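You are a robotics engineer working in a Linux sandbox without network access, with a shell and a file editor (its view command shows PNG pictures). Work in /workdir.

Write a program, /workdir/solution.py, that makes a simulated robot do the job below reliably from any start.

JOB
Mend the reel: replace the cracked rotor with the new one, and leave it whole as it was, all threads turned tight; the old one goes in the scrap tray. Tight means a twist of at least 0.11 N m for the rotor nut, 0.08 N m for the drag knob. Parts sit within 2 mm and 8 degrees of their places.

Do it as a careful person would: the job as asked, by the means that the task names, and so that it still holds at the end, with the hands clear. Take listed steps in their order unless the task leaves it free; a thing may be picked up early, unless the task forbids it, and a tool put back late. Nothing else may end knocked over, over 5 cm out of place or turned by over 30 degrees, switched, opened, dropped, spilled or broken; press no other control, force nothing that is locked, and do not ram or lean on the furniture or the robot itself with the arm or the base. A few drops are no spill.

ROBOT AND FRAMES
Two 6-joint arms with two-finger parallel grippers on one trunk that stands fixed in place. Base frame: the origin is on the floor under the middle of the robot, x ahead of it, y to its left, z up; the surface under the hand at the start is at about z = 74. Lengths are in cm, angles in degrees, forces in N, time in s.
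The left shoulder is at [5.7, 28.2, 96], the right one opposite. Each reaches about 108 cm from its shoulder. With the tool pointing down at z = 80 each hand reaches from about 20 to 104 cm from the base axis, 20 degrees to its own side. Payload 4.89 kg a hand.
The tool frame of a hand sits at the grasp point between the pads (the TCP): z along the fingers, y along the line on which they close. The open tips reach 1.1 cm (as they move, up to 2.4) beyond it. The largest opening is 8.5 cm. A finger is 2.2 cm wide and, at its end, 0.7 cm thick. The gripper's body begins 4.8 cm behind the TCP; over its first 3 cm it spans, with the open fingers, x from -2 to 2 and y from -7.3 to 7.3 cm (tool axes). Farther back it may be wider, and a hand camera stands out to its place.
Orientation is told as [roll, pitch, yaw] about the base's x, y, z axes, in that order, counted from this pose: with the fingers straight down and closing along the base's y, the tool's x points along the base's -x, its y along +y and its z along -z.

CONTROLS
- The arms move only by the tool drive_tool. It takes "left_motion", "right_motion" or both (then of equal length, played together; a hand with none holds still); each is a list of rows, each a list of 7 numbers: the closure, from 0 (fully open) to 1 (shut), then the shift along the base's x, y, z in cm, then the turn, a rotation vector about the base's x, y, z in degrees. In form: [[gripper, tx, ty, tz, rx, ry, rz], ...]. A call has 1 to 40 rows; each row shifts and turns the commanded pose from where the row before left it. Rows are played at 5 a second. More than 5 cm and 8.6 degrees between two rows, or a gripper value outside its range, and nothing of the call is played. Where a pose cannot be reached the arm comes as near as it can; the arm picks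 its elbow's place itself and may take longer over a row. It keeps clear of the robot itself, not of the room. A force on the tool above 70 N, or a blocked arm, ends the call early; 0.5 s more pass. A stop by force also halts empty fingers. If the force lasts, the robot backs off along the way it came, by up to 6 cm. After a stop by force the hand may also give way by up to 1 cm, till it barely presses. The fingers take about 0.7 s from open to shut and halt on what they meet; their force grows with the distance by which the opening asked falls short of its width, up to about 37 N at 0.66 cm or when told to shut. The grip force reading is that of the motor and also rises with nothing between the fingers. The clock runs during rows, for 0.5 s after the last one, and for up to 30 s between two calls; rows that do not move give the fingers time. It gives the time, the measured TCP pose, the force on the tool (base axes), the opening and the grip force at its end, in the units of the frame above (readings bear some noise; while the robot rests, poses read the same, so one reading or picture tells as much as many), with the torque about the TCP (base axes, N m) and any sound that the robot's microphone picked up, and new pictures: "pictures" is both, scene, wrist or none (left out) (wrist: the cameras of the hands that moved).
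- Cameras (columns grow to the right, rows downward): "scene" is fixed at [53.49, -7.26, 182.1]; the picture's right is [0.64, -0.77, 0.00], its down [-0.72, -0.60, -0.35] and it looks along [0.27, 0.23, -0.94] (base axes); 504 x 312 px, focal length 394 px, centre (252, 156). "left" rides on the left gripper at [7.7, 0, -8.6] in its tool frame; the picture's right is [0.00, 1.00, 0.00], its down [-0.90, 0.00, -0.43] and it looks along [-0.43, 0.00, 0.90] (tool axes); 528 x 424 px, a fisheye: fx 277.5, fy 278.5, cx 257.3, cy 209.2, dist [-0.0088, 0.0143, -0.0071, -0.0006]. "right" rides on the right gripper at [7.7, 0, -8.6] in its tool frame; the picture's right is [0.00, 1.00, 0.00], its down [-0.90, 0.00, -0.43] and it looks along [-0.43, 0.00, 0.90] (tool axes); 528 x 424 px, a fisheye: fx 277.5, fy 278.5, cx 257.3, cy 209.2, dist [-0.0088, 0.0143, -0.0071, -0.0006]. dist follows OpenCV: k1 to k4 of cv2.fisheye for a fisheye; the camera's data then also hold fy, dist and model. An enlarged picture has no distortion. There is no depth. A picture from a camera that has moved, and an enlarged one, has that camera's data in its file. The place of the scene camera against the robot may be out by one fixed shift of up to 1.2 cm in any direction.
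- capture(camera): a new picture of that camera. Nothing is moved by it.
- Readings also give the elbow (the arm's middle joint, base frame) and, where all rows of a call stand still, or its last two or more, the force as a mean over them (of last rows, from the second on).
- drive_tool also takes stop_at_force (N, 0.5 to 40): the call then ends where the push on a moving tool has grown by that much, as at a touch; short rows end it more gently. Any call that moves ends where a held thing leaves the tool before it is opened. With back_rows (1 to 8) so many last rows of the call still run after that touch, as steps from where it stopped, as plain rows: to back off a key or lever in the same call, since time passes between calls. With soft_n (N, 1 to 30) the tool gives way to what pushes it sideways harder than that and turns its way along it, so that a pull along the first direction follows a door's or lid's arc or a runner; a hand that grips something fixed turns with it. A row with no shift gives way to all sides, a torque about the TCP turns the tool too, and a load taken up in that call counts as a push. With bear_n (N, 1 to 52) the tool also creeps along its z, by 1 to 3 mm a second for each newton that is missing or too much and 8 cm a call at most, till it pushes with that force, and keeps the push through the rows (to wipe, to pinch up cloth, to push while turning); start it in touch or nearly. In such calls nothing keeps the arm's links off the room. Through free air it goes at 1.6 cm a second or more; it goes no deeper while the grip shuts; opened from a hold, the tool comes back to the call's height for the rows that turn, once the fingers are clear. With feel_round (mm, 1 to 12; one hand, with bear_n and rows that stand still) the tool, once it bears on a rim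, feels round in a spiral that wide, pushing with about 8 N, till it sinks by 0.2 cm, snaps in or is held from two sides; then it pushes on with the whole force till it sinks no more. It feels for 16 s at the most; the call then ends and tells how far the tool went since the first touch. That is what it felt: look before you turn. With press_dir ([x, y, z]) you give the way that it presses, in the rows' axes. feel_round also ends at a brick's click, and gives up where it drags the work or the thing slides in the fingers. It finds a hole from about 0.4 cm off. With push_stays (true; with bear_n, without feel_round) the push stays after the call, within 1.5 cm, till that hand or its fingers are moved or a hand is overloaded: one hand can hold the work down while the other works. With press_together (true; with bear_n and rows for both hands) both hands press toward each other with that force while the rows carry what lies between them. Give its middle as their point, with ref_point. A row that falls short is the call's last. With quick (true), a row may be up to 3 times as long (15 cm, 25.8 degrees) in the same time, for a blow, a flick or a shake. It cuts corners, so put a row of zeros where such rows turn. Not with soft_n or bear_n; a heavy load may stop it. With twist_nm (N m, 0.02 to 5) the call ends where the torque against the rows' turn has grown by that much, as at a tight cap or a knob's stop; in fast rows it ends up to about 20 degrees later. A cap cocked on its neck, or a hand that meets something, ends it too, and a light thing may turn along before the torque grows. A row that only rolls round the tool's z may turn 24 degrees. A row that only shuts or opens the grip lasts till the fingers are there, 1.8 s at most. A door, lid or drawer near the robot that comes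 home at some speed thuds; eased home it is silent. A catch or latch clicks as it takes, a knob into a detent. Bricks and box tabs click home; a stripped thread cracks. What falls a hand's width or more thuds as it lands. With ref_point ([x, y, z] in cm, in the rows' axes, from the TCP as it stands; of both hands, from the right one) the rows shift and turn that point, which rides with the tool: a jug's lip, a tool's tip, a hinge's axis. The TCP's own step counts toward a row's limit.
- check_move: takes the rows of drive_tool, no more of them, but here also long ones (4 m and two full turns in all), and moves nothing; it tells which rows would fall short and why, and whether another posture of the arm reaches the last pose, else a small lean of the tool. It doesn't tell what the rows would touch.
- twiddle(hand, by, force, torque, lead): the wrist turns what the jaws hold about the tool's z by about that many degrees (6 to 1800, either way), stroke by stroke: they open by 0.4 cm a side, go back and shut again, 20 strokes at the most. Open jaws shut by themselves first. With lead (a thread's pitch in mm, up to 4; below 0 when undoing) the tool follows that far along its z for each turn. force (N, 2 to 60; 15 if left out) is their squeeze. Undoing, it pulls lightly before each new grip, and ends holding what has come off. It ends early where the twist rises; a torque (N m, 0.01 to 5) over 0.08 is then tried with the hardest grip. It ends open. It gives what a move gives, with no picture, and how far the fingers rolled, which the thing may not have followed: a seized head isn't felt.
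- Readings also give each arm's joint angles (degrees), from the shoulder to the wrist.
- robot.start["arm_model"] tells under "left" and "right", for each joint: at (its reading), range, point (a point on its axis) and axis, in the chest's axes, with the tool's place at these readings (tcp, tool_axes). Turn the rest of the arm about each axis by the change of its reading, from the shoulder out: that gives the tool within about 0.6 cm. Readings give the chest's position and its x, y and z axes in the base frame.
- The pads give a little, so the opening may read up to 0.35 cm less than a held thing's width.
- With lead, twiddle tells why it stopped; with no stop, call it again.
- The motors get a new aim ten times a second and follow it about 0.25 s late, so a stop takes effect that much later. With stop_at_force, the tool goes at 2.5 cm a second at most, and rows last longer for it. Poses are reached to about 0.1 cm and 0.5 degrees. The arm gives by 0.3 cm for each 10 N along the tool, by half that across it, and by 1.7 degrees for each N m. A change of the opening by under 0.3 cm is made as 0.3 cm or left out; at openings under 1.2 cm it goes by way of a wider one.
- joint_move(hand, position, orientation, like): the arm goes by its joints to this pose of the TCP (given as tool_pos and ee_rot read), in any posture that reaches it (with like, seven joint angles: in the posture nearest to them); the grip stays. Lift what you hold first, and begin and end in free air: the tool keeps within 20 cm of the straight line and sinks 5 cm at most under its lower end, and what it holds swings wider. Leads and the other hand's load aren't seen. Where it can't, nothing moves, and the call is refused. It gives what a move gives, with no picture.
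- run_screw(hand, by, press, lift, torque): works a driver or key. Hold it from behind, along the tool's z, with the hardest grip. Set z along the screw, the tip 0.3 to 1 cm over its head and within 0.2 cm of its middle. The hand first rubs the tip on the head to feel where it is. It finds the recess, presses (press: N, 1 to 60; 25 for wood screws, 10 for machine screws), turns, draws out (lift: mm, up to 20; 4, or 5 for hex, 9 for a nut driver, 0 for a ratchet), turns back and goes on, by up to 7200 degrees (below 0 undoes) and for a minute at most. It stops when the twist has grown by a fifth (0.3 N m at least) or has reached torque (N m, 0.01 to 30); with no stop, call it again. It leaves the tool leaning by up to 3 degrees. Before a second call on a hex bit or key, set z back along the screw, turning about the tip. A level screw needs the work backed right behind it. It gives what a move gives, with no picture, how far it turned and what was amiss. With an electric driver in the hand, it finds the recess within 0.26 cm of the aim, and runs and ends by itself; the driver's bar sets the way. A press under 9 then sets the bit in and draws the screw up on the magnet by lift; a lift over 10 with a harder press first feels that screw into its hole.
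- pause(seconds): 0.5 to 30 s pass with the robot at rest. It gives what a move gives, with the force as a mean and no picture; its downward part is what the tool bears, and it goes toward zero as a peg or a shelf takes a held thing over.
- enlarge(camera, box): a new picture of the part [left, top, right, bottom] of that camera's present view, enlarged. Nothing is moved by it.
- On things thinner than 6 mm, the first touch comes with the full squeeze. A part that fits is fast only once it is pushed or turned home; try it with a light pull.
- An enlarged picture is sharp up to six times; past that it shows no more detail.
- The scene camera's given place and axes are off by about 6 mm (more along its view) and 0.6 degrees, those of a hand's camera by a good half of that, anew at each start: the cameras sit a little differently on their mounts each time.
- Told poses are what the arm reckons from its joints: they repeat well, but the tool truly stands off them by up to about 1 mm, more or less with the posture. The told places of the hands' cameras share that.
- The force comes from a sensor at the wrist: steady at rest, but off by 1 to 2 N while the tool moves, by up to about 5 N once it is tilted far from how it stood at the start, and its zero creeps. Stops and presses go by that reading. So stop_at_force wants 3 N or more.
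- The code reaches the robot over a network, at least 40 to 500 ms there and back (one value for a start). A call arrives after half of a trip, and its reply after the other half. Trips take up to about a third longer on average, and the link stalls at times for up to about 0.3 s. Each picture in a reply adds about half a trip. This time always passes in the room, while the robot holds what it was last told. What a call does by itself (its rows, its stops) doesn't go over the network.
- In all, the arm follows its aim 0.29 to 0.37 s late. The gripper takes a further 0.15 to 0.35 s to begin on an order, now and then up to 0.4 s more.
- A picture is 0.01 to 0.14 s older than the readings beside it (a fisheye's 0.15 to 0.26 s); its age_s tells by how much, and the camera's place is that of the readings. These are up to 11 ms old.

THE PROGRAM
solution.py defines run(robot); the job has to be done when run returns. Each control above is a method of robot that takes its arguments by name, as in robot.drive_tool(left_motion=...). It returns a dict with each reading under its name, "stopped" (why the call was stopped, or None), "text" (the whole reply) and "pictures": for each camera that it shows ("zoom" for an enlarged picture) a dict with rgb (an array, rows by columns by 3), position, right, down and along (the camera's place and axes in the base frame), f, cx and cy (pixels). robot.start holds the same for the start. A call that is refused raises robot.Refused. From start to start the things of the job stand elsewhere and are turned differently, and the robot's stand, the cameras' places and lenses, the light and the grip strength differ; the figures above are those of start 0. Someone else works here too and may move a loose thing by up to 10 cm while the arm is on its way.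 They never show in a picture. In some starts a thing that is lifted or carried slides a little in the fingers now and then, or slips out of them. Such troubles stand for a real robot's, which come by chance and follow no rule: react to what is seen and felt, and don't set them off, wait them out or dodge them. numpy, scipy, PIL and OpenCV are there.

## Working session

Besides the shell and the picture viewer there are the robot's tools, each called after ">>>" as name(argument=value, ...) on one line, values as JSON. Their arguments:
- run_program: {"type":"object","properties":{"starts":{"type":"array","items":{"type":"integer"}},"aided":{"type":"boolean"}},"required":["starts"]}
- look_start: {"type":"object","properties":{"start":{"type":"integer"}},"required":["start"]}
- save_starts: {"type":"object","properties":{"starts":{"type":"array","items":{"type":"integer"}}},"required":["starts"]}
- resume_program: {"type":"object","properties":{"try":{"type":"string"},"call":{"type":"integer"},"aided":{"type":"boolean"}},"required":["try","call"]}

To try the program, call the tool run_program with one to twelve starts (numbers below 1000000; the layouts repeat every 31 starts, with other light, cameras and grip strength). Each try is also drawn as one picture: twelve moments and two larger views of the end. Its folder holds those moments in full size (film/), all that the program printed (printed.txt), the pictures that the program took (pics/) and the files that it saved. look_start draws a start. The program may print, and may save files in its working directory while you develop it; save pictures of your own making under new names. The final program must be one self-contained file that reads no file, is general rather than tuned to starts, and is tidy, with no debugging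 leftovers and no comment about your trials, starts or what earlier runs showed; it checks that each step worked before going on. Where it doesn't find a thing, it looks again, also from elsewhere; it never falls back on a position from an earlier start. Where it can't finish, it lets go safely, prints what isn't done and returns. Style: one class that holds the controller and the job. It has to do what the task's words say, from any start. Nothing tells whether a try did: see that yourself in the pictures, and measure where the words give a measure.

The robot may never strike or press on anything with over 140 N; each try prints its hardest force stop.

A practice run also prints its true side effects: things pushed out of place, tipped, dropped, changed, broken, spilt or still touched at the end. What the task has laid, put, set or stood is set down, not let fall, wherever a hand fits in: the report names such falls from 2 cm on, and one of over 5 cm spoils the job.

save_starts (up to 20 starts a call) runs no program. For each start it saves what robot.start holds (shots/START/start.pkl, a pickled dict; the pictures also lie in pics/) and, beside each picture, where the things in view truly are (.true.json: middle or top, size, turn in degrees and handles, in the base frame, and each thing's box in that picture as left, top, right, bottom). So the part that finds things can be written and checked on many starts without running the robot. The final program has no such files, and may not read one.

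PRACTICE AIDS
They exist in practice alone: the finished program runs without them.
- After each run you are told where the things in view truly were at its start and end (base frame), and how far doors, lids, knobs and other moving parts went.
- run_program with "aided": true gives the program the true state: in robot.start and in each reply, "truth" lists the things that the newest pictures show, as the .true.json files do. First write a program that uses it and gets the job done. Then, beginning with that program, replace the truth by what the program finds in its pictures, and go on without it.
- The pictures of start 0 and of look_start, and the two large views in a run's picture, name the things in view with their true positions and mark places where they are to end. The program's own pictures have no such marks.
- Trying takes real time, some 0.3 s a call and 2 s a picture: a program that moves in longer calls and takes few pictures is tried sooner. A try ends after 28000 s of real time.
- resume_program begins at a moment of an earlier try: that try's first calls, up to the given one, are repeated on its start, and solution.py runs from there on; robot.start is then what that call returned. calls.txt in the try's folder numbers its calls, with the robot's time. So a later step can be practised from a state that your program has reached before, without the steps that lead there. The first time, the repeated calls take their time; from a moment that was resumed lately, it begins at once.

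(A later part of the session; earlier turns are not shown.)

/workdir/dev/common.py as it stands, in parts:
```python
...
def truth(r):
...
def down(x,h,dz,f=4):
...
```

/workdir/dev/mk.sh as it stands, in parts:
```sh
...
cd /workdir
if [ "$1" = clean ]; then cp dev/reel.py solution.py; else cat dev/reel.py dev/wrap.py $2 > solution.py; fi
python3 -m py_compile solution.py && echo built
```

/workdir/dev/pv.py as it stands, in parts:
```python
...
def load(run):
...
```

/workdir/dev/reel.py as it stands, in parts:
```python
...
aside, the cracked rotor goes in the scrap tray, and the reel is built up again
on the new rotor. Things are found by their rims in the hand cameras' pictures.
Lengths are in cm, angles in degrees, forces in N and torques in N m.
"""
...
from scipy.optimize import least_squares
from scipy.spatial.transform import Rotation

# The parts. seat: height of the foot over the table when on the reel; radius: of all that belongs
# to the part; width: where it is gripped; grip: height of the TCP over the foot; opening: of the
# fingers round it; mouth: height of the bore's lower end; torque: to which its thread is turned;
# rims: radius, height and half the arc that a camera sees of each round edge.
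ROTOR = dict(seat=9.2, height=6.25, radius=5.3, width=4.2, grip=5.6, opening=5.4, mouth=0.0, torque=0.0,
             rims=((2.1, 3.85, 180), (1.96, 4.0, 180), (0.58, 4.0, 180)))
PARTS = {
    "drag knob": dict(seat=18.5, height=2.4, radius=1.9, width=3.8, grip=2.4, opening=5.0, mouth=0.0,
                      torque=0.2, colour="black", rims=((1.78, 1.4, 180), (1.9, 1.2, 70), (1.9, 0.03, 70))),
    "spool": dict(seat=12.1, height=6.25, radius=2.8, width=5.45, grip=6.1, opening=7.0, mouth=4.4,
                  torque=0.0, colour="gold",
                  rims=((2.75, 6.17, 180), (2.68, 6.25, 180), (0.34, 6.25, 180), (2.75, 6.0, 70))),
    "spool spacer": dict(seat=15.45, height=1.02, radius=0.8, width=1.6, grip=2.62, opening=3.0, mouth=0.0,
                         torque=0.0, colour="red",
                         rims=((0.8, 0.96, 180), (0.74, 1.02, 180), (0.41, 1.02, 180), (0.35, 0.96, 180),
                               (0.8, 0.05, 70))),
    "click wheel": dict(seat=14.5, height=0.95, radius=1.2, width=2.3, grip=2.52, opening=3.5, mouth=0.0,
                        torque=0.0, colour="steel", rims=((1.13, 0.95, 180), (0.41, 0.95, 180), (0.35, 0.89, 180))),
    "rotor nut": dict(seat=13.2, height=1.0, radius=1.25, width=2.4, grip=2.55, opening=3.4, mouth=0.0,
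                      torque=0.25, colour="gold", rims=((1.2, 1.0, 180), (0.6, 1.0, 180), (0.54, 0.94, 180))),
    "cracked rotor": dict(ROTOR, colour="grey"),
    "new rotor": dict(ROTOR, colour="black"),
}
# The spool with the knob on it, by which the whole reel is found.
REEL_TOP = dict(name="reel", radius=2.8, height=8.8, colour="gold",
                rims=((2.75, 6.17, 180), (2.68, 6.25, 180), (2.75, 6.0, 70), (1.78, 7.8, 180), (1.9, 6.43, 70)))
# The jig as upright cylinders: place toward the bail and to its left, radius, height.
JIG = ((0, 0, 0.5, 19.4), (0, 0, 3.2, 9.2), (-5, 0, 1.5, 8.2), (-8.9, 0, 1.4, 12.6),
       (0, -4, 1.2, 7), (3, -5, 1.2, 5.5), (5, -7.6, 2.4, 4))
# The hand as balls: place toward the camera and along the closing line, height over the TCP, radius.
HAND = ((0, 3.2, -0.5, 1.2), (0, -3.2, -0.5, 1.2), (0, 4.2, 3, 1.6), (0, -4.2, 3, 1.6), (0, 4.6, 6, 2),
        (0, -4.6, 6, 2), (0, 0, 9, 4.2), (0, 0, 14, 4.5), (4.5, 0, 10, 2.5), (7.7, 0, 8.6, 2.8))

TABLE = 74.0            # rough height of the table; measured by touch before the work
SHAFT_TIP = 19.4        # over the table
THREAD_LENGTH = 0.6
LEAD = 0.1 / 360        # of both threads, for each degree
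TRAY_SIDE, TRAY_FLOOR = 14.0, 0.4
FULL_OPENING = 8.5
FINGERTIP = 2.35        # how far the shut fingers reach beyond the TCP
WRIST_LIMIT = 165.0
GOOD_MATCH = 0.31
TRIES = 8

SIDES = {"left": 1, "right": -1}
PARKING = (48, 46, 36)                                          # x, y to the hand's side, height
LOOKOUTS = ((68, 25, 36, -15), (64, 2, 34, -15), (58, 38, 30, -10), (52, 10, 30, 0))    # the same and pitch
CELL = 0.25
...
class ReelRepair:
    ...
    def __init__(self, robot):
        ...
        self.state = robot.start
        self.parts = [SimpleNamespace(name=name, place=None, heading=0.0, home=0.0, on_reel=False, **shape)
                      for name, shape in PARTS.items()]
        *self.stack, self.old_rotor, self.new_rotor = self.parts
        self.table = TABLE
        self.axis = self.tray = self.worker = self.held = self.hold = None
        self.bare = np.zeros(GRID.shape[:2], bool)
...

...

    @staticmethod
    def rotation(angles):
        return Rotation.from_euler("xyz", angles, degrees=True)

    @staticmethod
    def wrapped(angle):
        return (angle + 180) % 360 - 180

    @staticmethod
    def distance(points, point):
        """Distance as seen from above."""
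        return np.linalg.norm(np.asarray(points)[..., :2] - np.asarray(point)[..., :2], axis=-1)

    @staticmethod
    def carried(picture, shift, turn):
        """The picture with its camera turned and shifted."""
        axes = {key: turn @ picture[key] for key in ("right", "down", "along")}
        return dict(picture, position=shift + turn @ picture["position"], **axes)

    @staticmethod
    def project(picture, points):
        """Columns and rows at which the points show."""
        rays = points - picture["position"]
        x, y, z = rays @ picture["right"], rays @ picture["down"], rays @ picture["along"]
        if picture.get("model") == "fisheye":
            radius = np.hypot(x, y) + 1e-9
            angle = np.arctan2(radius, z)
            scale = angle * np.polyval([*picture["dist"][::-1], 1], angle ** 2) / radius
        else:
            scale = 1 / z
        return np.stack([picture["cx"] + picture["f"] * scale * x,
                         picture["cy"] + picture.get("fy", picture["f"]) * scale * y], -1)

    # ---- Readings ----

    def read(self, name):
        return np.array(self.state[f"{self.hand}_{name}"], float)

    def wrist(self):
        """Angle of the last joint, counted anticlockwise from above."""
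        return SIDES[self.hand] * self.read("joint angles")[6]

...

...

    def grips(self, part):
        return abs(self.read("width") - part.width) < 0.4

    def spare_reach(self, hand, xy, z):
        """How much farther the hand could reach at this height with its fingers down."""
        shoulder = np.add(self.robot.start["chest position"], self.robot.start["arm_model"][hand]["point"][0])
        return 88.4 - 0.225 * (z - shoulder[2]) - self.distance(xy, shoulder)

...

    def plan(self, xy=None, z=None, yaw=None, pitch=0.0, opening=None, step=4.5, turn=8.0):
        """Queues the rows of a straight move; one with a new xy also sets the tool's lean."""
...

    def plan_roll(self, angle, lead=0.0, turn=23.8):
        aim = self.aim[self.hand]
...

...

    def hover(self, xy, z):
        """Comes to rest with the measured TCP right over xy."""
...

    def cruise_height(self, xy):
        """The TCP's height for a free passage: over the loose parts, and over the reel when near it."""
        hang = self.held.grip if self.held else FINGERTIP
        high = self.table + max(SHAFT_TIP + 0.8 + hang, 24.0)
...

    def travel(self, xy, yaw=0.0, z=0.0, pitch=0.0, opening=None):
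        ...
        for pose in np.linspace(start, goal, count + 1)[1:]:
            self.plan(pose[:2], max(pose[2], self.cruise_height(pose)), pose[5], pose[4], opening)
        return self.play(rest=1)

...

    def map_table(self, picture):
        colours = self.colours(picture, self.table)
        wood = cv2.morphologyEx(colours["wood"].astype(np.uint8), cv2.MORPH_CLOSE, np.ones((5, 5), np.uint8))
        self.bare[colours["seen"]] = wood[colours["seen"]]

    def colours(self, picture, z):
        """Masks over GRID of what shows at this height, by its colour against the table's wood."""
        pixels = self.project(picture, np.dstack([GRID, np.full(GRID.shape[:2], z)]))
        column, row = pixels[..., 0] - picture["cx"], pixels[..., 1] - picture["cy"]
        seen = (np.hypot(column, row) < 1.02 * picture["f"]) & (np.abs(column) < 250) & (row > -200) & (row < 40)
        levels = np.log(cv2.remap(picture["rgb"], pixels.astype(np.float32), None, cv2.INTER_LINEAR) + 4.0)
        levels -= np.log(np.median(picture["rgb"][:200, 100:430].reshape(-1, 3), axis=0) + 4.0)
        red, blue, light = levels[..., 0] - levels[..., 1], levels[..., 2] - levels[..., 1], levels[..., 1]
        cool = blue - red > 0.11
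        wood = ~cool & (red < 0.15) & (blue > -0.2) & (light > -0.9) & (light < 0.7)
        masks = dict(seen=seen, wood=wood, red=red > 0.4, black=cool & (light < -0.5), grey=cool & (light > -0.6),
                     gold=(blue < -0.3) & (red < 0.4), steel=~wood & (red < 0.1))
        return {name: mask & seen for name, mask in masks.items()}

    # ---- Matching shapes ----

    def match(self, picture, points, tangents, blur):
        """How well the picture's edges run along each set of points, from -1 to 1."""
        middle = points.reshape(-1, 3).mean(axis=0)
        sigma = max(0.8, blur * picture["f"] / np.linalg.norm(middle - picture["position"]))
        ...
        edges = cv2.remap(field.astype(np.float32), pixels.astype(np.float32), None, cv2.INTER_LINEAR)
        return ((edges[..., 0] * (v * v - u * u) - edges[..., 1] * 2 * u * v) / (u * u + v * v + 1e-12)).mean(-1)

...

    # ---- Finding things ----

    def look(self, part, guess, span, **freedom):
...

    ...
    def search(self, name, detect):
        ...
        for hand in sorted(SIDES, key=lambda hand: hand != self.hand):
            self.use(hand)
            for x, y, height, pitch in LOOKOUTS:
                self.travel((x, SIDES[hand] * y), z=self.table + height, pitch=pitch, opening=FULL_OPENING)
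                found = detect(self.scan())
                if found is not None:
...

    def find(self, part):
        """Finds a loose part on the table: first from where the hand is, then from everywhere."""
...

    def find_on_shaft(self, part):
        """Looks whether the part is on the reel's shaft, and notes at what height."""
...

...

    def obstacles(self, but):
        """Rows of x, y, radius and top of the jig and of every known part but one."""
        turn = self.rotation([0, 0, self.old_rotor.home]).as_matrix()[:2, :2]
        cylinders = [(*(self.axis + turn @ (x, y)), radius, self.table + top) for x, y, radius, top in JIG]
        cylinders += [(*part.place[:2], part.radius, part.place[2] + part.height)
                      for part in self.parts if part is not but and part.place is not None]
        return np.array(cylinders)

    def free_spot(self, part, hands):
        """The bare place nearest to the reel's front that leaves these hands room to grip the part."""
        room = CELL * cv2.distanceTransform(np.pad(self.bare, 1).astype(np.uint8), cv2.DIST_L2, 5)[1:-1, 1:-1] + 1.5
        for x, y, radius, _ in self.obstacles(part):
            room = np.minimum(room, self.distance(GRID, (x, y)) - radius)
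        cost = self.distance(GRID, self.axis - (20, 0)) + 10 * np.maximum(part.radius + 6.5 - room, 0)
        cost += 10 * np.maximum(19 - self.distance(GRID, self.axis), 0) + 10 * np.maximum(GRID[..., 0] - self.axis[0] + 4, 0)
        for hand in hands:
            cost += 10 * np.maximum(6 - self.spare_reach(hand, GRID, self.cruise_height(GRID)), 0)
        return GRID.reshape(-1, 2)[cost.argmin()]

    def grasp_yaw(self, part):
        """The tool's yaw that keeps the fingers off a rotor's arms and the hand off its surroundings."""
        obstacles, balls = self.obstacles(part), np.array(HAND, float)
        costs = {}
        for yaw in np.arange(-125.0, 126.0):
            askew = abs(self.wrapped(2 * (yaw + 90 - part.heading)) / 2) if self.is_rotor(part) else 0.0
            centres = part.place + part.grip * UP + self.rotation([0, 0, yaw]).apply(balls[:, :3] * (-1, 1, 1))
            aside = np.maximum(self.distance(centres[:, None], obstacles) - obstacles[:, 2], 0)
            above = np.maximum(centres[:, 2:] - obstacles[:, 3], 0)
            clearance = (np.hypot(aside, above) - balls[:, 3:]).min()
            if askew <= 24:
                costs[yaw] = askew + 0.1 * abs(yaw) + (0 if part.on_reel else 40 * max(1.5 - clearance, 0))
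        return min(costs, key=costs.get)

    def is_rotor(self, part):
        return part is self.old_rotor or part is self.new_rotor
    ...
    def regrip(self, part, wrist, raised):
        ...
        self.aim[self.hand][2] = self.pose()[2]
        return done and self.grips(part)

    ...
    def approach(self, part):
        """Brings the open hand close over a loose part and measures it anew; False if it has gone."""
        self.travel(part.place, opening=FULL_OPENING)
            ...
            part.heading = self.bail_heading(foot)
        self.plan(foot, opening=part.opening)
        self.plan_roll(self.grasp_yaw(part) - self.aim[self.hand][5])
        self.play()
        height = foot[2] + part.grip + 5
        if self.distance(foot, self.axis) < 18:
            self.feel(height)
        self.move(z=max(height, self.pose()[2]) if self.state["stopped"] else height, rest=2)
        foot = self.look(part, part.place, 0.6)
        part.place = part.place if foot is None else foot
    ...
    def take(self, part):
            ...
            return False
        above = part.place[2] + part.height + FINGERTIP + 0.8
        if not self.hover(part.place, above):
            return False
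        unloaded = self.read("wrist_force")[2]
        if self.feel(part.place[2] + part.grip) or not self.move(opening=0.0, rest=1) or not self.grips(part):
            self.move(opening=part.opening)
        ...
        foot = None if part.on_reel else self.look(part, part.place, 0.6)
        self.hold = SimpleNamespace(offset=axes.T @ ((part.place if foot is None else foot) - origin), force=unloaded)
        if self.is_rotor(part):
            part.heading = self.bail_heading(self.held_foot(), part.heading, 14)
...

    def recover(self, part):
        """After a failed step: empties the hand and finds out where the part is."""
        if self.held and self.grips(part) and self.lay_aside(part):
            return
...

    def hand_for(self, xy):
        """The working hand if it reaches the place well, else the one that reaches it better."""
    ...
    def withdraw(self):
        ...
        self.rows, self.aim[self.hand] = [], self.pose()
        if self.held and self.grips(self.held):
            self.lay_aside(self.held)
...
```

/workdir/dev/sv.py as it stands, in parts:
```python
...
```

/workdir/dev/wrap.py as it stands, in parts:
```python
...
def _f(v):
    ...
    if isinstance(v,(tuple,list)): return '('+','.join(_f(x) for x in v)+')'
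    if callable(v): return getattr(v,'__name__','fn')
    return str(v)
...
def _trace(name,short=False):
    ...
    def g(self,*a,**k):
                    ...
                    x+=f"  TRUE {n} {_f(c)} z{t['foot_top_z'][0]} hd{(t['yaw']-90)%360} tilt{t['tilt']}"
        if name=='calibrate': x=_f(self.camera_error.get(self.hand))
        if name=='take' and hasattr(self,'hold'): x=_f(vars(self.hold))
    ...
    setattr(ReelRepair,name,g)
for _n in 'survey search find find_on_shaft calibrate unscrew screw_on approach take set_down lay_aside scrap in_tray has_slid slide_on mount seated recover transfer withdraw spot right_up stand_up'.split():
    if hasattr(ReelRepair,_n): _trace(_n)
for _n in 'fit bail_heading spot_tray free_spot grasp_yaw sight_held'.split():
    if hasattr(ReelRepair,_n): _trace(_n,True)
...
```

```bash
cd /workdir; python3 - <<'E'
s=open('dev/reel.py').read()
def rep(a,b,n=1):
    global s
    assert s.count(a)==n,(s.count(a),a)
    s=s.replace(a,b)
def between(a,b,new):
    global s
    i=s.index(a); k=s.index(b,i); s=s[:i]+new+s[k:]

rep('''on the new rotor. Things are found by their rims in the hand cameras' pictures.
''','''on the new rotor. Things are found by their edges in the hand cameras' pictures.
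A part that slips from the fingers is looked for and, if need be, stood up again.
''')
rep('from scipy.spatial.transform','from scipy.spatial import KDTree\nfrom scipy.spatial.transform')
between('# The parts. seat','# The spool with the knob','''# The parts.
#   seat: height of the foot over the table when on the reel
#   radius: of all that belongs to the part
#   width, grip, opening: where it is gripped from above, the TCP's height over the foot, the fingers' gap round it
#   mouth: height of the bore's lower end
#   torque: to which its thread is turned
#   rims: radius, height and half the arc that a camera above sees of each round edge
#   profile, wires: radius and height along the outline of its round body, and its other edges
#   belts: lowest and highest level and width of each band by which it can be gripped from any side
#   rests: tilt and spin in which it can lie
#   steady: the tilt from which it still falls back on its foot
#   bore: a ring's inner radius, where the chamfer is twice as wide below as on top
ROTOR_ARMS = [((-0.75, y, 0.4), (-0.75, y, 5.4), (-0.4, y, 6.2), (0.4, y, 6.2), (0.75, y, 5.4), (0.75, y, 0.4),
               (-0.75, y, 0.4)) for y in (-3.9, -3.2, 3.2, 3.9)]
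ROTOR_BAIL = [(0.33 + 4.6 * np.cos(a), 4.2 * np.sin(a), 5.3 + 0.2 * np.cos(a)) for a in np.linspace(-1.5, 1.5, 25)]
KNOB_BAR = [((-1.45, y, 1.4), (-1.45, y, 2.35), (1.45, y, 2.35), (1.45, y, 1.4)) for y in (-0.33, 0.33)]
ROTOR = dict(
    seat=9.2, height=6.25, radius=5.3, width=4.2, grip=5.6, opening=5.4, mouth=0.0, torque=0.0,
    rims=((2.1, 3.85, 180), (1.96, 4.0, 180), (0.58, 4.0, 180)),
    profile=((0.58, 0), (2.6, 0), (2.6, 0.85), (2.1, 1.32), (2.08, 3.98), (0.58, 4)), wires=(*ROTOR_ARMS, ROTOR_BAIL),
    belts=((0.05, 0.85, 5.2), (1.5, 3.85, 4.2)), steady=40, bore=None,
    rests=((0, 0), (68, 31), (68, -31), (97, 166), (97, -166), (87, 90), (87, -90), (175, 180)))
RING = dict(mouth=0.0, wires=(), rests=((0, 0), (90, 0)), steady=58)
PARTS = {
    "drag knob": dict(
        colour="black", seat=18.5, height=2.4, radius=1.9, width=3.8, grip=2.4, opening=5.0, mouth=0.0, torque=0.2,
        rims=((1.78, 1.4, 180), (1.9, 1.2, 70), (1.9, 0.03, 70)),
        profile=((0.45, 0), (1.88, 0), (1.88, 1.25), (1.75, 1.4), (0.4, 1.4)), wires=KNOB_BAR,
        belts=((0.05, 1.2, 3.8),), steady=64, bore=None,
        rests=((0, 0), (90, 0), (90, 45), (90, 90), (90, 135), (107, 0), (143, 90), (180, 0))),
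    "spool": dict(
        colour="gold", seat=12.1, height=6.25, radius=2.8, width=5.45, grip=6.1, opening=7.0, mouth=4.4, torque=0.0,
        rims=((2.75, 6.17, 180), (2.68, 6.25, 180), (0.34, 6.25, 180), (2.75, 6.0, 70)),
        profile=((2.4, 0), (2.65, 0), (2.65, 1.7), (2.33, 2.3), (2.33, 6), (2.75, 6), (2.75, 6.22), (0.34, 6.25)),
        wires=(), belts=((0.1, 1.7, 5.3), (2.5, 5.8, 4.7), (6.0, 6.25, 5.5)), steady=36, bore=None,
        rests=((0, 0), (90, 0), (180, 0))),
    "spool spacer": dict(
        RING, colour="red", seat=15.45, height=1.02, radius=0.8, width=1.6, grip=2.62, opening=3.0, torque=0.0,
        rims=((0.8, 0.96, 180), (0.74, 1.02, 180), (0.41, 1.02, 180), (0.35, 0.96, 180), (0.8, 0.05, 70)),
        profile=((0.42, 0), (0.79, 0), (0.79, 1.02), (0.42, 1.02)), belts=((0.05, 0.97, 1.6),), bore=0.35),
    "click wheel": dict(
        RING, colour="steel", seat=14.5, height=0.95, radius=1.2, width=2.3, grip=2.52, opening=3.5, torque=0.0,
        rims=((1.13, 0.95, 180), (0.41, 0.95, 180), (0.35, 0.89, 180)),
        profile=((0.42, 0), (1.15, 0), (1.15, 0.95), (0.42, 0.95)), belts=((0.02, 0.93, 2.3),), bore=0.35),
    "rotor nut": dict(
        RING, colour="gold", seat=13.2, height=1.0, radius=1.25, width=2.4, grip=2.55, opening=3.4, torque=0.25,
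        rims=((1.2, 1.0, 180), (0.6, 1.0, 180), (0.54, 0.94, 180)),
        profile=((0.6, 0), (1.22, 0), (1.22, 1), (0.6, 1)), belts=((0.03, 0.97, 2.45),), bore=0.54),
    "cracked rotor": dict(ROTOR, colour="grey"),
    "new rotor": dict(ROTOR, colour="black"),
}
''')
between('# The jig as upright','TABLE = ','''# The jig as upright cylinders: place toward the bail and to its left, radius, lowest and highest level.
JIG = ((0, 0, 0.5, 0, 19.4), (0, 0, 3.2, 3, 9.2), (-5, 0, 1.5, 0, 8.2), (-8.9, 0, 1.4, 0, 12.6),
       (0, -4, 1.2, 4, 7), (3, -5, 1.2, 2, 5.5), (5, -7.6, 2.4, 1, 4),
       (-0.5, 0, 4.8, 0, 0.6), (-6, 0, 5, 0, 0.6), (2.7, 3.7, 1.3, 0, 1.1), (2.7, -3.7, 1.3, 0, 1.1))
# The hand's body and camera as balls, with the fingers down and no yaw: place from the TCP, radius.
HAND = ((0, 2, 6.8, 2), (0, -2, 6.8, 2), (0, 0, 9.5, 4), (0, 0, 14, 4.3), (0, 0, 19, 4.5), (0, 0, 24.2, 6),
        (-4.5, 0, 10, 2.5), (-7.7, 0, 8.6, 2.4))
# The camera's view of what lies between the fingers, in the same way.
SIGHT = ((-2, 0, 0.5, 0.5), (-3, 0, 3.5, 0.8), (-4.5, 0, 3.5, 0.5))

''')
rep('''FINGERTIP = 2.35        # how far the shut fingers reach beyond the TCP
WRIST_LIMIT = 165.0
GOOD_MATCH = 0.31
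''','''FINGERTIP = 2.35        # how far the shut fingers reach beyond the TCP
PAD_WIDTH, PAD_LENGTH = 2.2, 3.7
PITCHES = np.arange(-45.0, 55.0, 3.0)       # at which the camera and the wrist stay off the table
WRIST_LIMIT = 165.0
BACK_OF_TABLE = 94.0    # where the leaflet stands
GOOD_MATCH, FAIR_MATCH = 0.31, 0.22
''')
rep('''        self.parts = [SimpleNamespace(name=name, place=None, heading=0.0, home=0.0, on_reel=False, **shape)
                      for name, shape in PARTS.items()]
''','''        self.parts = [SimpleNamespace(name=name, place=None, heading=0.0, home=0.0, up=UP, on_reel=False,
                                      skin=self.skin(shape["profile"], shape["wires"]), **shape)
                      for name, shape in PARTS.items()]
''')
rep("self.axis = self.tray = self.worker = self.held = self.hold = None","self.axis = self.tray = self.worker = self.held = self.hold = self.wood = None")
rep('''    # ---- Readings ----
''','''    @staticmethod
    def skin(profile, wires):
        """Points on a part with the direction of the edge, the normals of its two faces and whether it is smooth."""
        profile = np.array(profile, float)
        slopes = np.diff(profile, axis=0)
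        normals = slopes[:, ::-1] * (1, -1) / np.linalg.norm(slopes, axis=1, keepdims=True)
        section = [((r, 0, h), (0, 1, 0), (a[0], 0, a[1]), (b[0], 0, b[1]))
                   for (r, h), a, b in zip(profile, [normals[0], *normals], [*normals, normals[-1]])]
        corners = len(section)
        for start, slope, (out, up) in zip(profile, slopes, normals):
            if slope[1] > 0.8:
                section += [((r, 0, h), (-up, 0, out), (out, 0, up), (out, 0, up))
                            for r, h in np.linspace(start, start + slope, int(2 * slope[1]) + 3)[1:-1]]
        turns = Rotation.from_rotvec(np.outer(np.arange(0, 360, 15), UP), degrees=True).as_matrix()
        samples = list(np.einsum("tij,skj->stki", turns, section).reshape(-1, 4, 3))
        smooth = [index >= corners * len(turns) for index in range(len(samples))]
        for wire in map(np.array, wires):
            for start, slope in zip(wire, np.diff(wire, axis=0)):
                length = np.linalg.norm(slope)
                for point in np.linspace(start, start + slope, max(int(2 * length), 1) + 2)[1:-1]:
                    samples.append((point, slope / length, UP, -UP))
                    smooth.append(False)
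        points, tangents, *normals = np.moveaxis(np.array(samples), 1, 0)
        return SimpleNamespace(points=points, tangents=tangents, normals=np.array(normals), smooth=np.array(smooth))

    @staticmethod
    def fingertip(opening):
        """How far the fingers reach beyond the TCP at this opening."""
        return np.sqrt(5.7 ** 2 - (opening / 2 - 0.63) ** 2) - 3.3

    def hand_balls(self, *openings):
        """The hand as balls, like HAND, with its fingers at all of these openings."""
        balls = list(HAND)
        for opening, side in ((opening, side) for opening in openings for side in (-1, 1)):
            inner, tip = opening / 2, -self.fingertip(opening)
            balls += [(x, side * (inner + 0.35), tip + z, 0.35) for x in (-0.75, 0, 0.75) for z in (0.35, 1.3, 2.3, 3.3)]
            balls += [(x, side * (inner + y), tip, 0) for x in (-PAD_WIDTH / 2, PAD_WIDTH / 2) for y in (0, 0.7)]
            balls += [(x, side * (inner + 1.35), tip + 4.9, 1.2) for x in (-0.6, 0.6)]
            balls += [(0, side * max(inner + 1.05, 4.3), 6.8, 2)]
        return np.array(balls, float)

    def backed(self, pose, distance):
        """The pose drawn back along the fingers."""
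        return np.r_[pose[:3] + self.rotation(pose[3:]).apply(distance * UP), pose[3:]]

    # ---- Readings ----
''')
between('    def grips(','    def spare_reach','''    def grips(self, width):
        return abs(self.read("width") - width) < 0.4

    def holds(self):
        return self.held is not None and self.grips(self.hold.width)

    def shoulder(self, hand):
        return np.add(self.robot.start["chest position"], self.robot.start["arm_model"][hand]["point"][0])

''')
rep('''        shoulder = np.add(self.robot.start["chest position"], self.robot.start["arm_model"][hand]["point"][0])
        return 88.4''','''        shoulder = self.shoulder(hand)
        return 88.4''')
between('    def plan(self','    def plan_roll','''    def rows_to(self, start, goal, step, turn):
        """The rows of a straight move from one pose to another."""
        change = goal - start
        count = int(max(np.linalg.norm(change[:3]) / step, np.linalg.norm(change[3:]) / turn)) + 1
        attitudes = self.rotation(np.linspace(start[3:], goal[3:], count + 1))
        closure = 1 - self.opening[self.hand] / FULL_OPENING
        return [np.r_[closure, change[:3] / count, rotation_vector].round(5).tolist()
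                for rotation_vector in (attitudes[1:] * attitudes[:-1].inv()).as_rotvec(degrees=True)]

    def reaches(self, poses):
        """Whether the arm can go through these poses in turn."""
        poses = [self.aim[self.hand], *poses]
        rows = [row for start, goal in zip(poses, poses[1:]) for row in self.rows_to(start, goal, 100, 60)]
        return "fall short" not in self.robot.check_move(**{f"{self.hand}_motion": rows})["text"]

    def plan(self, xy=None, z=None, yaw=None, lean=(0.0, 0.0), opening=None, step=4.5, turn=8.0):
        """Queues the rows of a straight move; one with a new xy also sets the tool's roll and pitch."""
        start = self.aim[self.hand]
        goal = start.copy()
        if xy is not None:
            goal[:2], goal[3:5] = xy[:2], lean
        goal[2] = start[2] if z is None else z
        goal[5] = start[5] if yaw is None else yaw
        if opening is not None:
            self.opening[self.hand] = opening
        self.rows += self.rows_to(start, goal, step, turn)
        self.aim[self.hand] = goal

''')
rep('''    def hover(self''','''    def creep(self, pose, force=4.0):
        """Goes straight to the pose with care; False if the hand met something on the way."""
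        self.aim[self.hand] = self.pose()
        self.plan(pose, pose[2], pose[5], pose[3:5], step=0.5, turn=2.0)
        return self.play(stop_at_force=force)

    def hover(self''')
rep("hang = self.held.grip if self.held else FINGERTIP","hang = self.hold.hang if self.held else FINGERTIP")
rep("pose[5], pose[4], opening)","pose[5], (0.0, pose[4]), opening)")
between('    def map_table','    # ---- Matching','''    def map_table(self, picture):
        colours = self.colours(picture, self.table)
        wood = cv2.morphologyEx(colours["wood"].astype(np.uint8), cv2.MORPH_CLOSE, np.ones((5, 5), np.uint8))
        self.bare[colours["seen"]] = wood[colours["seen"]]

    def tints(self, rgb):
        """Masks of the colours that things have, judged against the table's wood."""
        levels = np.log((rgb + 4.0) / (self.wood + 4.0))
        red, blue, light = levels[..., 0] - levels[..., 1], levels[..., 2] - levels[..., 1], levels[..., 1]
        cool = blue - red > 0.11
        wood = ~cool & (red < 0.15) & (blue > -0.2) & (light > -0.9) & (light < 0.7)
        return dict(wood=wood, other=~wood, red=red > 0.4, black=cool & (light < -0.5), grey=cool & (light > -0.6),
                    gold=(blue < -0.3) & (red < 0.4), steel=~wood & (red < 0.1))

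    def colours(self, picture, z):
        """Masks over GRID of the colours that a wide picture shows at this height."""
        self.wood = np.median(picture["rgb"][:200, 100:430].reshape(-1, 3), axis=0)
        pixels = self.project(picture, np.dstack([GRID, np.full(GRID.shape[:2], z)]))
        column, row = pixels[..., 0] - picture["cx"], pixels[..., 1] - picture["cy"]
        seen = (np.hypot(column, row) < 1.02 * picture["f"]) & (np.abs(column) < 250) & (row > -200) & (row < 40)
        masks = self.tints(cv2.remap(picture["rgb"], pixels.astype(np.float32), None, cv2.INTER_LINEAR))
        return dict({name: mask & seen for name, mask in masks.items()}, seen=seen)

''')
rep("def match(self, picture, points, tangents, blur):","def match(self, picture, points, tangents, blur, weights=None):")
rep("        return ((edges[..., 0] * (v * v - u * u) - edges[..., 1] * 2 * u * v) / (u * u + v * v + 1e-12)).mean(-1)",
"""        agreement = (edges[..., 0] * (v * v - u * u) - edges[..., 1] * 2 * u * v) / (u * u + v * v + 1e-12)
        return np.average(agreement, axis=-1, weights=weights)""")
rep('''    # ---- Finding things ----
''','''    def match_lying(self, picture, part, feet, turns, blur):
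        """How well the part in each of these poses explains the picture's edges and covers what isn't wood."""
        skin, axes = part.skin, turns.as_matrix().transpose(0, 2, 1)
        points = feet[:, None] + skin.points @ axes
        rays = turns.inv().apply(picture["position"] - points.mean(axis=1))
        facing = rays / np.linalg.norm(rays, axis=1, keepdims=True) @ skin.normals.transpose(0, 2, 1)
        shown = np.where(skin.smooth, np.abs(facing[0]) < 0.13, facing.max(axis=0) > 0)
        wood = cv2.blur(self.tints(cv2.blur(picture["rgb"], (4, 4)))["wood"].astype(np.float32), (9, 9))
        pixels = self.project(picture, points).astype(np.float32)
        astray = cv2.remap(wood, pixels, None, cv2.INTER_LINEAR, borderValue=1).mean(axis=1)
        return self.match(picture, points, skin.tangents @ axes, blur, shown) + 0.3 * (0.3 - astray)

    def fit_lying(self, pictures, part, xy):
        """The foot and the turn of a part that lies anyhow near xy, and how well it matches there.

        A crowd of guesses in the part's resting poses is thinned out and shaken, ever more gently.
        """
        random, count = np.random.default_rng(0), 2000
        middle, size, span = part.height / 2 * UP, 0.06 + 0.05 * part.radius, 0.5 + 0.35 * part.radius
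        turns = Rotation.from_euler("ZYZ", np.c_[random.uniform(0, 360, count), random.choice(part.rests, count)],
                                    degrees=True)
        places = np.c_[xy[:2] + random.uniform(-span, span, (count, 2)), np.zeros(count)]
        for shake in np.geomspace(1, 0.1, 16):
            feet = places - turns.apply(middle) * (1, 1, 0)
            feet[:, 2] += self.table - (turns.as_matrix()[:, 2] @ part.skin.points.T).min(axis=1)
            blur = max(size * shake, 0.025)
            scores = np.mean([self.match_lying(picture, part, feet, turns, blur) for picture in pictures], axis=0)
            best = np.argsort(-scores)[:int(250 * shake ** 2)]
            result = feet[best[0]], turns[best[0]], scores[best[0]]
            parents = np.resize(best, int(count * shake ** 0.7))
            noise = shake * random.normal(size=(len(parents), 7))
            noise[:len(best)] = 0
            places = places[parents] + size * noise[:, :3] * (1.2, 1.2, 0.5)
            places[:, 2] = np.clip(places[:, 2], -0.1, 1.0)
            turns = (Rotation.from_rotvec(noise[:, 3:6] * (3, 3, 10), degrees=True) * turns[parents]
                     * Rotation.from_rotvec(noise[:, 6:] * 12 * UP, degrees=True))
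        return result

    def upside_down(self, pictures, part, foot):
        """Whether a ring that lies flat shows the wide chamfer of its underside."""
        lead = []
        for picture in pictures:
            centre = self.fit(picture, part, foot, 0.5)[0]
            narrow, wide = (SimpleNamespace(rims=((part.bore + chamfer, part.height, 180),
                                                  (part.bore, part.height - chamfer, 180))) for chamfer in (0.06, 0.12))
            narrow, wide = (self.fit(picture, bore, centre, 0.1)[1] for bore in (narrow, wide))
            if max(narrow, wide) > GOOD_MATCH:
                lead.append(narrow - wide)
        return bool(lead) and np.median(lead) < 0.12

    # ---- Finding things ----
''')
between('    def find(self','    def find_on_shaft','''    def suspects(self, picture, part):
        """The places where the wide picture shows most of the part's size and colour that nothing else explains."""
        level = self.table + min(part.height, part.radius) / 2 + 0.3
        colours = self.colours(picture, level)
        thing = cv2.morphologyEx(colours["other"].astype(np.float32), cv2.MORPH_OPEN, np.ones((3, 3), np.uint8))
        size = 0.55 * part.radius / CELL
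        near, around, tinted = (cv2.GaussianBlur(mask, (0, 0), sigma) for mask, sigma in
                                ((thing, size), (thing, 2.5 * size), (colours[part.colour] * thing, size)))
        evidence = (near - around + tinted) * (GRID[..., 0] < BACK_OF_TABLE)
        explained = np.zeros(evidence.shape, bool)
        for x, y, radius, bottom, top in self.obstacles(part):
            for z in np.linspace(bottom, top, 5):
                scale = (picture["position"][2] - level) / (picture["position"][2] - z)
                shown = picture["position"][:2] + scale * ((x, y) - picture["position"][:2])
                explained |= self.distance(GRID, shown) < scale * radius + 0.3
        evidence[explained] *= 0.3
        places = []
        while len(places) < 3 and evidence.max() > 0.08:
            places.append(GRID.reshape(-1, 2)[evidence.argmax()])
            evidence[self.distance(GRID, places[-1]) < part.radius + 2] = 0
        return places

    def examine(self, part, xy):
        """Looks at the place from three sides; the part's foot and its heading, tilt and spin, else None."""
        self.use(self.hand_for(xy))
        stand = np.array(xy[:2])
        while self.spare_reach(self.hand, stand, self.cruise_height(stand)) < 1.5 or stand[0] > BACK_OF_TABLE - 6:
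            stand += (self.shoulder(self.hand)[:2] - stand) / self.distance(stand, self.shoulder(self.hand))
        self.travel(stand, opening=FULL_OPENING)
        self.scan()
        pictures = []
        for yaw in (0, 120, -120):
            self.plan_roll(yaw - self.aim[self.hand][5])
            self.play(rest=2)
            pictures.append(self.close_up(np.r_[xy[:2], self.table + part.height / 2], 1.3 * part.radius + 1.8))
        foot, turn, score = self.fit_lying(pictures, part, xy)
        if score < FAIR_MATCH:
            return None
        middle, up = foot + turn.apply(part.height / 2 * UP), turn.apply(UP)
        if abs(up[2]) > 0.95:
            flat = middle - part.height / 2 * UP
            flat[2] = self.table if flat[2] < self.table + 0.35 else flat[2]
            flipped = self.upside_down(pictures, part, flat) if part.bore else up[2] < 0
            heading = np.degrees(np.arctan2(*turn.apply((1, 0, 0))[1::-1]))
            if part.bore or not flipped:
                return flat + flipped * part.height * UP, np.array([heading, 180.0 * flipped, 0.0])
        if part.bore and up @ part.up < 0:
            foot, turn = 2 * middle - foot, turn * self.rotation([180, 0, 0])
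        return foot, turn.as_euler("ZYZ", degrees=True)

    def find(self, part, near=None):
        """Finds how a loose part lies: near a given place, in the hand's view, or else anywhere."""
        dismissed = []

        def detect(picture):
            upright = self.spot(picture, part, self.table)
            for xy in ([] if upright is None else [upright]) + self.suspects(picture, part):
                if all(self.distance(xy, other) > 1.5 for other in dismissed):
                    lie = self.examine(part, xy)
                    if lie is not None:
                        return lie
                    dismissed.append(xy)
            return None

        part.place, part.on_reel = None, False
        lie = None if near is None else self.examine(part, near)
        if lie is None:
            self.travel(self.pose(), z=self.table + 24, opening=FULL_OPENING)
            lie = detect(self.scan())
        return lie or self.search(part.name, detect)

''')
rep('''            self.use(hand)
            for x, y, height, pitch in LOOKOUTS:
''','''            for x, y, height, pitch in LOOKOUTS:
                self.use(hand)
''')
between('    def obstacles(','    def free_spot','''    def obstacles(self, but):
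        """Rows of x, y, radius, bottom and top of the jig, the tray and every known part but one."""
        turn = self.rotation([0, 0, self.old_rotor.home]).as_matrix()[:2, :2]
        cylinders = [(*(self.axis + turn @ (x, y)), radius, self.table + bottom, self.table + top)
                     for x, y, radius, bottom, top in JIG]
        cylinders += [(*part.place[:2], part.radius, part.place[2], part.place[2] + part.height)
                      for part in self.parts if part is not but and part.place is not None]
        if but.place is None or self.distance(but.place, self.tray) > TRAY_SIDE / 2 + 3:
            cylinders.append((*self.tray, 0.6 * TRAY_SIDE, self.table, self.table + TRAY_HEIGHT))
        return np.array(cylinders)

    def clearance(self, part, poses, balls):
        """How far the balls and the wrist stay, in each of these poses, from all but the part and the table."""
        poses = np.array(poses)
        axes = self.rotation(poses[:, 3:]).as_matrix()
        wrist = poses[:, :3] + 24.2 * axes[..., 2]
        outward = np.cross(UP, wrist - self.shoulder(self.hand))
        outward /= np.linalg.norm(outward, axis=1, keepdims=True)
        inward = np.cross(axes[..., 2], outward)
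        knuckle = wrist + 10 * inward / np.linalg.norm(inward, axis=1, keepdims=True)
        centres = np.hstack([poses[:, None, :3] + balls[:, :3] @ axes.transpose(0, 2, 1),
                             np.stack([knuckle, knuckle + 13 * SIDES[self.hand] * outward], axis=1)])
        radii, obstacles = np.r_[balls[:, 3], 6.5, 6.5], self.obstacles(part)
        aside = self.distance(centres[:, :, None], obstacles) - obstacles[:, 2]
        apart = np.maximum(centres[..., 2:] - obstacles[:, 4], obstacles[:, 3] - centres[..., 2:])
        gaps = np.hypot(np.maximum(aside, 0), np.maximum(apart, 0)).min(axis=2)
        gaps = np.minimum(gaps, BACK_OF_TABLE + 0.25 * (centres[..., 2] - self.table) - centres[..., 0])
        return (gaps - radii).min(axis=1)

''')
rep("TRAY_SIDE, TRAY_FLOOR = 14.0, 0.4","TRAY_SIDE, TRAY_FLOOR, TRAY_HEIGHT = 14.0, 0.4, 3.0")
rep("for x, y, radius, _ in self.obstacles(part):","for x, y, radius, *_ in self.obstacles(part):")
between('    def grasp_yaw(','    def is_rotor','''    def grasp_yaw(self, part):
        """The tool's yaw that keeps the fingers off a rotor's arms and the hand off its surroundings, else None."""
        yaws = np.arange(-124.0, 125.0, 2.0)
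        askew = np.abs(self.wrapped(2 * (yaws + 90 - part.heading))) / 2 * self.is_rotor(part)
        costs = np.where(askew > 24, np.inf, askew + 0.1 * np.abs(yaws))
        if not part.on_reel:
            room, view = np.full((2, len(yaws)), np.inf)
            for rise in (0, 2, 5, 8, 12):
                poses = [(*(part.place + (part.grip + rise) * UP), 0, 0, yaw) for yaw in yaws]
                room = np.minimum(room, self.clearance(part, poses, self.hand_balls(part.opening)))
                view = np.minimum(view, self.clearance(part, poses, np.array(SIGHT)))
            costs += np.where(np.minimum(room, view) < 0.05, np.inf, 40 * np.maximum(1.5 - room, 0))
        return yaws[costs.argmin()] if np.isfinite(costs.min()) else None

''')
# grips -> holds
rep("return done and self.grips(part)","return done and self.grips(part.width)")
rep('''        self.plan(foot, opening=part.opening)
        self.plan_roll(self.grasp_yaw(part) - self.aim[self.hand][5])
        self.play()
        height = foot[2] + part.grip + 5
        if self.distance(foot, self.axis) < 18:
            self.feel(height)
        self.move(z=max(height, self.pose()[2]) if self.state["stopped"] else height, rest=2)
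''','''        yaw = self.grasp_yaw(part)
        if yaw is None:
            return False
        self.plan(foot, opening=part.opening)
        self.plan_roll(yaw - self.aim[self.hand][5])
        self.play()
        height = foot[2] + part.grip + 5
        if self.distance(foot, self.axis) < 18 and self.feel(height):
            return False
        self.move(z=height, rest=2)
''')
rep('''"""Brings the open hand close over a loose part and measures it anew; False if it has gone."""''','''"""Brings the open hand close over a loose part and measures it anew; False if it is gone or hemmed in."""''')
rep('''        above = part.place[2] + part.height + FINGERTIP + 0.8
''','''        above = part.place[2] + max(part.height + FINGERTIP + 0.8, 0 if part.on_reel else part.grip + 4.5)
''')
rep("or not self.move(opening=0.0, rest=1) or not self.grips(part):","or not self.move(opening=0.0, rest=1) or not self.grips(part.width):")
rep('''        self.hold = SimpleNamespace(offset=axes.T @ ((part.place if foot is None else foot) - origin), force=unloaded)
''','''        offset = axes.T @ ((part.place if foot is None else foot) - origin)
        self.hold = SimpleNamespace(offset=offset, width=part.width, hang=part.grip, force=unloaded)
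''')
s=s.replace("self.held and self.grips(self.held)","self.holds()").replace("self.held and self.grips(part)","self.holds()").replace("self.grips(part)","self.holds()")
between('    def recover(','    def hand_for','''    # ---- Fallen parts ----

    def leaning_grips(self, part, foot, angles):
        """Ways to grip the part as it lies, closing across its axis, the one that rights it best first.

        Each has the tool's pose, the width gripped, and the pitch and the TCP's height for setting it down.
        """
        turn = Rotation.from_euler("ZYZ", angles, degrees=True)
        points = foot + turn.apply(part.skin.points)
        tree, lying = KDTree(points), Rotation.from_euler("ZY", angles[:2], degrees=True)
        across, depth = (grid.ravel() for grid in np.meshgrid(np.arange(-1.2, 1.3, 0.15), np.arange(0, 2.1, 0.15)))
        ups = np.c_[-np.sin(np.radians(PITCHES)), np.zeros(len(PITCHES)), np.cos(np.radians(PITCHES))]
        ways = []
        for low, high, width in part.belts:
            balls = self.hand_balls(width + 0.4, width + 1.4)
            contact = foot + turn.apply((low + high) / 2 * UP)
            offsets = np.c_[across, np.zeros(len(across)), depth - self.fingertip(width)]
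            for side, slant in ((side, slant) for side in range(0, 360, 15) for slant in range(-180, 180, 9)):
                attitude = lying * Rotation.from_euler("ZY", (side, slant), degrees=True)
                lean = np.degrees(np.arccos(np.clip(attitude.apply(UP)[2], -1, 1)))
                if lean > PITCHES[-1] + 0.5 or abs(attitude.as_euler("xyz", degrees=True)[2]) > 140:
                    continue
                line = np.outer(np.linspace(low - high, high - low, 21) / 2, attitude.inv().apply(turn.apply(UP)))
                on_pad = ((np.abs(across[:, None] + line[:, 0]) < PAD_WIDTH / 2)
                          & (np.abs(depth[:, None] + line[:, 2] - PAD_LENGTH / 2) < PAD_LENGTH / 2))
                places, hand = contact - attitude.apply(offsets), attitude.apply(balls[:, :3])
                above = places[:, 2] + (hand[:, 2] - balls[:, 3]).min() - self.table
                usable = np.flatnonzero(((high - low) * on_pad.mean(axis=1) > min(0.38, 0.9 * (high - low))) & (above > 0.12))
                usable = usable[(tree.query(places[usable, None] + hand)[0] - balls[:, 3]).min(axis=1) > 0.12]
                if not len(usable):
                    continue
                hangs = -(offsets[usable] @ ups.T + (attitude.inv().apply(points - contact) @ ups.T).min(axis=0))
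                drops = np.maximum((balls[:, 3:] - balls[:, :3] @ ups.T).max(axis=0) - hangs, 0)
                tilts = np.abs(self.wrapped(PITCHES - slant))
                poses = np.c_[places[usable], np.tile(attitude.as_euler("xyz", degrees=True), (len(usable), 1))]
                room = self.clearance(part, poses, balls)
                edge = np.minimum(PAD_WIDTH / 2 - np.abs(across), depth)[usable]
                costs = (np.where(tilts < part.steady - 12, 0.03 * tilts, 5 + 0.06 * np.abs(tilts - 90))
                         + 0.01 * (lean + np.abs(PITCHES)) + np.where(drops < 1.2, 1.2 * drops, np.inf)
                         + (np.where(room > 0.1, np.maximum(1 - room, 0), np.inf) + 0.8 * np.maximum(0.6 - edge, 0)
                            + 4 * np.maximum(0.7 - (high - low) * on_pad[usable].mean(axis=1), 0))[:, None])
                which, pitch = np.unravel_index(costs.argmin(), costs.shape)
                if np.isfinite(costs.min()):
                    ways.append(SimpleNamespace(
                        cost=costs.min(), pose=poses[which], width=width, balls=balls, pitch=PITCHES[pitch],
                        height=self.table + hangs[which, pitch] + drops[which, pitch], slant=slant,
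                        offset=offsets[usable[which]], hang=np.linalg.norm(points - poses[which, :3], axis=1).max()))
        return sorted(ways, key=lambda way: way.cost)

    def way_in(self, pose):
        """Poses that lead from the cruise height down beside the pose and along the fingers into it."""
        start = self.backed(pose, 5)
        top = np.r_[start[:2], max(self.cruise_height(start), start[2] + 4), start[3:]]
        return [np.r_[top[:3], 0, 0, top[5]], top, start, pose]

    def way_is_clear(self, part, pose, balls, room):
        """Whether the hand can lean and go in to the pose, with room to spare."""
        poses = self.way_in(pose)
        passed = np.vstack([np.linspace(start, goal, 7) for start, goal in zip(poses, poses[1:])])
        return self.clearance(part, passed, balls).min() > room and self.reaches(poses)

    def back_out(self):
        """Draws the hand back along the fingers and up, and sets it straight."""
        level, top, start, _ = self.way_in(self.pose())
        done = self.creep(start, force=10) and self.move(z=top[2])
        if not done:
            self.creep(np.r_[self.pose()[:2], top[2:]], force=15)
        return self.move(xy=self.pose(), rest=1) and done

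    def shift_fallen(self, part, foot, angles):
        """Takes the part with a leaning hand and sets it down in the open, nearer to upright; where, else None."""
        xy = self.free_spot(part, {self.hand, self.worker})
        for way in self.leaning_grips(part, foot, angles)[:60]:
            if not self.way_is_clear(part, way.pose, way.balls, 0.1):
                continue
            for yaw in (90, -90, 60, -60, 120, -120, 30, -30):
                attitude = self.rotation([0, way.pitch, yaw])
                release = np.r_[xy - attitude.apply(way.offset)[:2], way.height, 0, way.pitch, yaw]
                if self.way_is_clear(part, release, way.balls, 1.0):
                    part.up = self.rotation([0, way.pitch - way.slant, yaw]).apply(UP)
                    middle = xy + (part.height / 2 - np.mean(way.belt)) * part.up[:2]
                    return middle if self.take_leaning(part, way) and self.set_down_leaning(release) else None
        raise RuntimeError(f"the {part.name} lies where the hand can't take it")

    def take_leaning(self, part, way):
        level, top, start, pose = self.way_in(way.pose)
        if not self.travel(level, level[5], level[2], opening=way.width + 1.4):
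            return False
        if self.move(xy=top, lean=top[3:5], rest=1) and self.creep(start):
            self.creep(pose)
        if np.linalg.norm(self.pose()[:3] - pose[:3]) < 0.4:
            if self.move(opening=0.0, rest=1) and self.grips(way.width):
                self.held, self.hold = part, SimpleNamespace(width=way.width, hang=way.hang)
            else:
                self.move(opening=way.width + 1.4)
        self.back_out()
        return self.holds()

    def set_down_leaning(self, pose):
        """Leans the held part as in the pose, lowers it till it or a finger touches the table, and lets go."""
        if not self.travel(pose, pose[5]) and not self.holds():
            return False
        if self.move(xy=pose, yaw=pose[5], lean=pose[3:5], turn=5.0) and self.move(z=pose[2] + 4):
            self.feel(pose[2] - 1.0)
        placed = self.holds()
        self.held = None
        self.move(opening=self.hold.width + 1.0, rest=3)
        self.back_out()
        return placed

    def stand_up(self, part):
        """Finds a lost part and sees to it that it stands upright, with room to grip it from above."""
        near = None
        for _ in range(TRIES):
            foot, angles = self.find(part, near)
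            part.place, part.heading = foot, angles[0]
            if angles[1] == 0 and self.grasp_yaw(part) is not None:
                return
            near = self.shift_fallen(part, foot, angles)
            self.held = None
        raise RuntimeError(f"the {part.name} can't be stood up")

    # ---- Whole moves ----

    def recover(self, part):
        """After a failed step: empties the hand and finds out where the part is."""
        if self.holds() and self.lay_aside(part):
            return
        near_reel = self.hand == self.worker and self.distance(self.pose(), self.axis) < 6
        self.held = None
        self.move(opening=part.opening)
        self.move(z=max(self.aim[self.hand][2], self.cruise_height(self.pose())))
        if not (near_reel and self.find_on_shaft(part)):
            self.stand_up(part)

''')
rep("slant=slant,","slant=slant, belt=(low, high),")
open('dev/reel.py','w').write(s)
w=open('dev/wrap.py').read()
w=w.replace("withdraw spot right_up stand_up","withdraw spot stand_up examine shift_fallen take_leaning set_down_leaning back_out").replace("grasp_yaw sight_held","grasp_yaw suspects fit_lying upside_down reaches")
w=w.replace("        if name=='calibrate'","""        if name=='examine':
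            t=P.truth.get({'new rotor':'rotor'}.get(a[0].name,a[0].name)); x=t and f"TRUE {t['centre']} tilt{t['tilt']} yaw{t['yaw']} at{t['at']}"
        if name=='take_leaning': x=_f({k:v for k,v in vars(a[1]).items() if k!='balls'})
        if name=='calibrate'""")
w=w.replace("    if callable(v)","    if isinstance(v,Rotation): return 'tilt%.0f'%np.degrees(np.arccos(v.apply(UP)[2]))\n    if callable(v)")
w=w.replace("""            else:
                s.np+=1""","""            elif name=='check_move': s.log(f"#{s.n} check {r['text'][:150]}")
            else:
                s.np+=1""")
open('dev/wrap.py','w').write(w)
E
python3 -m py_compile dev/reel.py; wc -l dev/reel.py
cat > dev/t6.py <<'E'
from sv import *
import time
D=samples(); rng=np.random.default_rng(int(sys.argv[1])); j.axis=None; res={}; out=[]
for i,d in enumerate(D):
    t=d['truth']; t0=time.time(); pics=[d['views'][k] for k in (0,3,4)]; p=PT[d['name']]; j.colours(d['wide'][1],74)
    f,R,s=j.fit_lying(pics,p,np.array(t['centre'][:2])+rng.uniform(-1,1,2)*(.3+.2*p.radius)); res[i]=(f,R)
    c=f+R.apply(p.height/2*UP+(1.3*np.array([1,0,0]) if 'rotor' in p.name and 'nut' not in p.name else 0)); a=R.as_euler('ZYZ',degrees=True)
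    out.append('%d %s %.0f/%.0f s%.2f e%.2f'%(i,d['name'][-5:],a[1],t['tilt'],s,np.linalg.norm(c-t['centre'])))
print(' | '.join(out),time.time()-t0); pickle.dump(res,open('/workdir/dev/poses.pkl','wb'))
E
cd dev; time python3 -W ignore t6.py 1
```

```text
1196 dev/reel.py
0 spool 88/90 s0.36 e0.13 | 1  knob 142/143 s0.54 e0.13 | 2 spool 91/90 s0.35 e0.06 | 3  knob 142/143 s0.45 e0.13 | 4 spool 92/90 s0.33 e0.33 | 5 wheel 15/180 s0.47 e0.32 | 6 r nut 7/180 s0.64 e0.28 | 7 rotor 95/99 s0.41 e0.20 | 8 pacer 96/90 s0.50 e0.13 | 9  knob 142/143 s0.44 e0.09 | 10 spool 81/83 s0.30 e0.16 | 11 pacer 99/90 s0.47 e0.68 | 12 wheel 93/90 s0.27 e0.22 | 13 r nut 89/90 s0.37 e0.21 | 14 rotor 98/99 s0.38 e0.12 | 15 rotor 68/66 s0.44 e0.13 | 16 spool 90/90 s0.30 e0.21 | 17 pacer 84/90 s0.52 e0.09 | 18 wheel 94/90 s0.33 e0.22 | 19  knob 90/90 s0.44 e0.17 | 20 spool 90/90 s0.35 e0.14 | 21 wheel 5/180 s0.50 e0.22 | 22  knob 142/143 s0.48 e0.06 | 23 spool 93/90 s0.29 e0.22 | 24 pacer 2/180 s0.76 e0.10 | 25 r nut 2/180 s0.66 e0.13 | 26 rotor 66/66 s0.48 e0.02 | 27 rotor 99/99 s0.44 e0.13 | 28  knob 178/180 s0.49 e0.06 | 29 pacer 2/180 s0.77 e0.08 | 30 r nut 2/180 s0.68 e0.09 | 31 rotor 95/99 s0.41 e0.06 | 32 rotor 85/84 s0.33 e0.16 | 33  knob 86/90 s0.33 e0.84 | 34 spool 91/90 s0.31 e0.17 | 35 pacer 92/90 s0.58 e0.05 | 36 rotor 68/66 s0.43 e0.08 | 37  knob 106/107 s0.43 e0.10 | 38 spool 90/90 s0.35 e0.14 | 39 r nut 1/180 s0.52 e0.09 | 40 rotor 67/66 s0.43 e0.14 | 41 rotor 97/99 s0.41 e0.09 | 42 spool 89/90 s0.30 e0.27 4.853023290634155
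real	2m34.731s
user	4m4.506s
sys	0m28.972s
```

```bash
cd /workdir/dev; cat > t7.py <<'E'
from sv import *
def show(pic,p,f,R):
    sk=p.skin; v=R.inv().apply(pic['position']-f); v/=np.linalg.norm(v); fa=sk.normals@v
    k=np.where(sk.smooth,abs(fa[0])<.13,fa.max(0)>0); return draw(pic,f+R.apply(sk.points[k]))
if __name__=='__main__':
    D=samples(); res=pickle.load(open('poses.pkl','rb'))
    sheet([show(D[i]['views'][k],PT[D[i]['name']],*res[i]) for i in (33,11) for k in range(6)],6,size=280)
E
python3 t7.py
```

```text
(no output)
```

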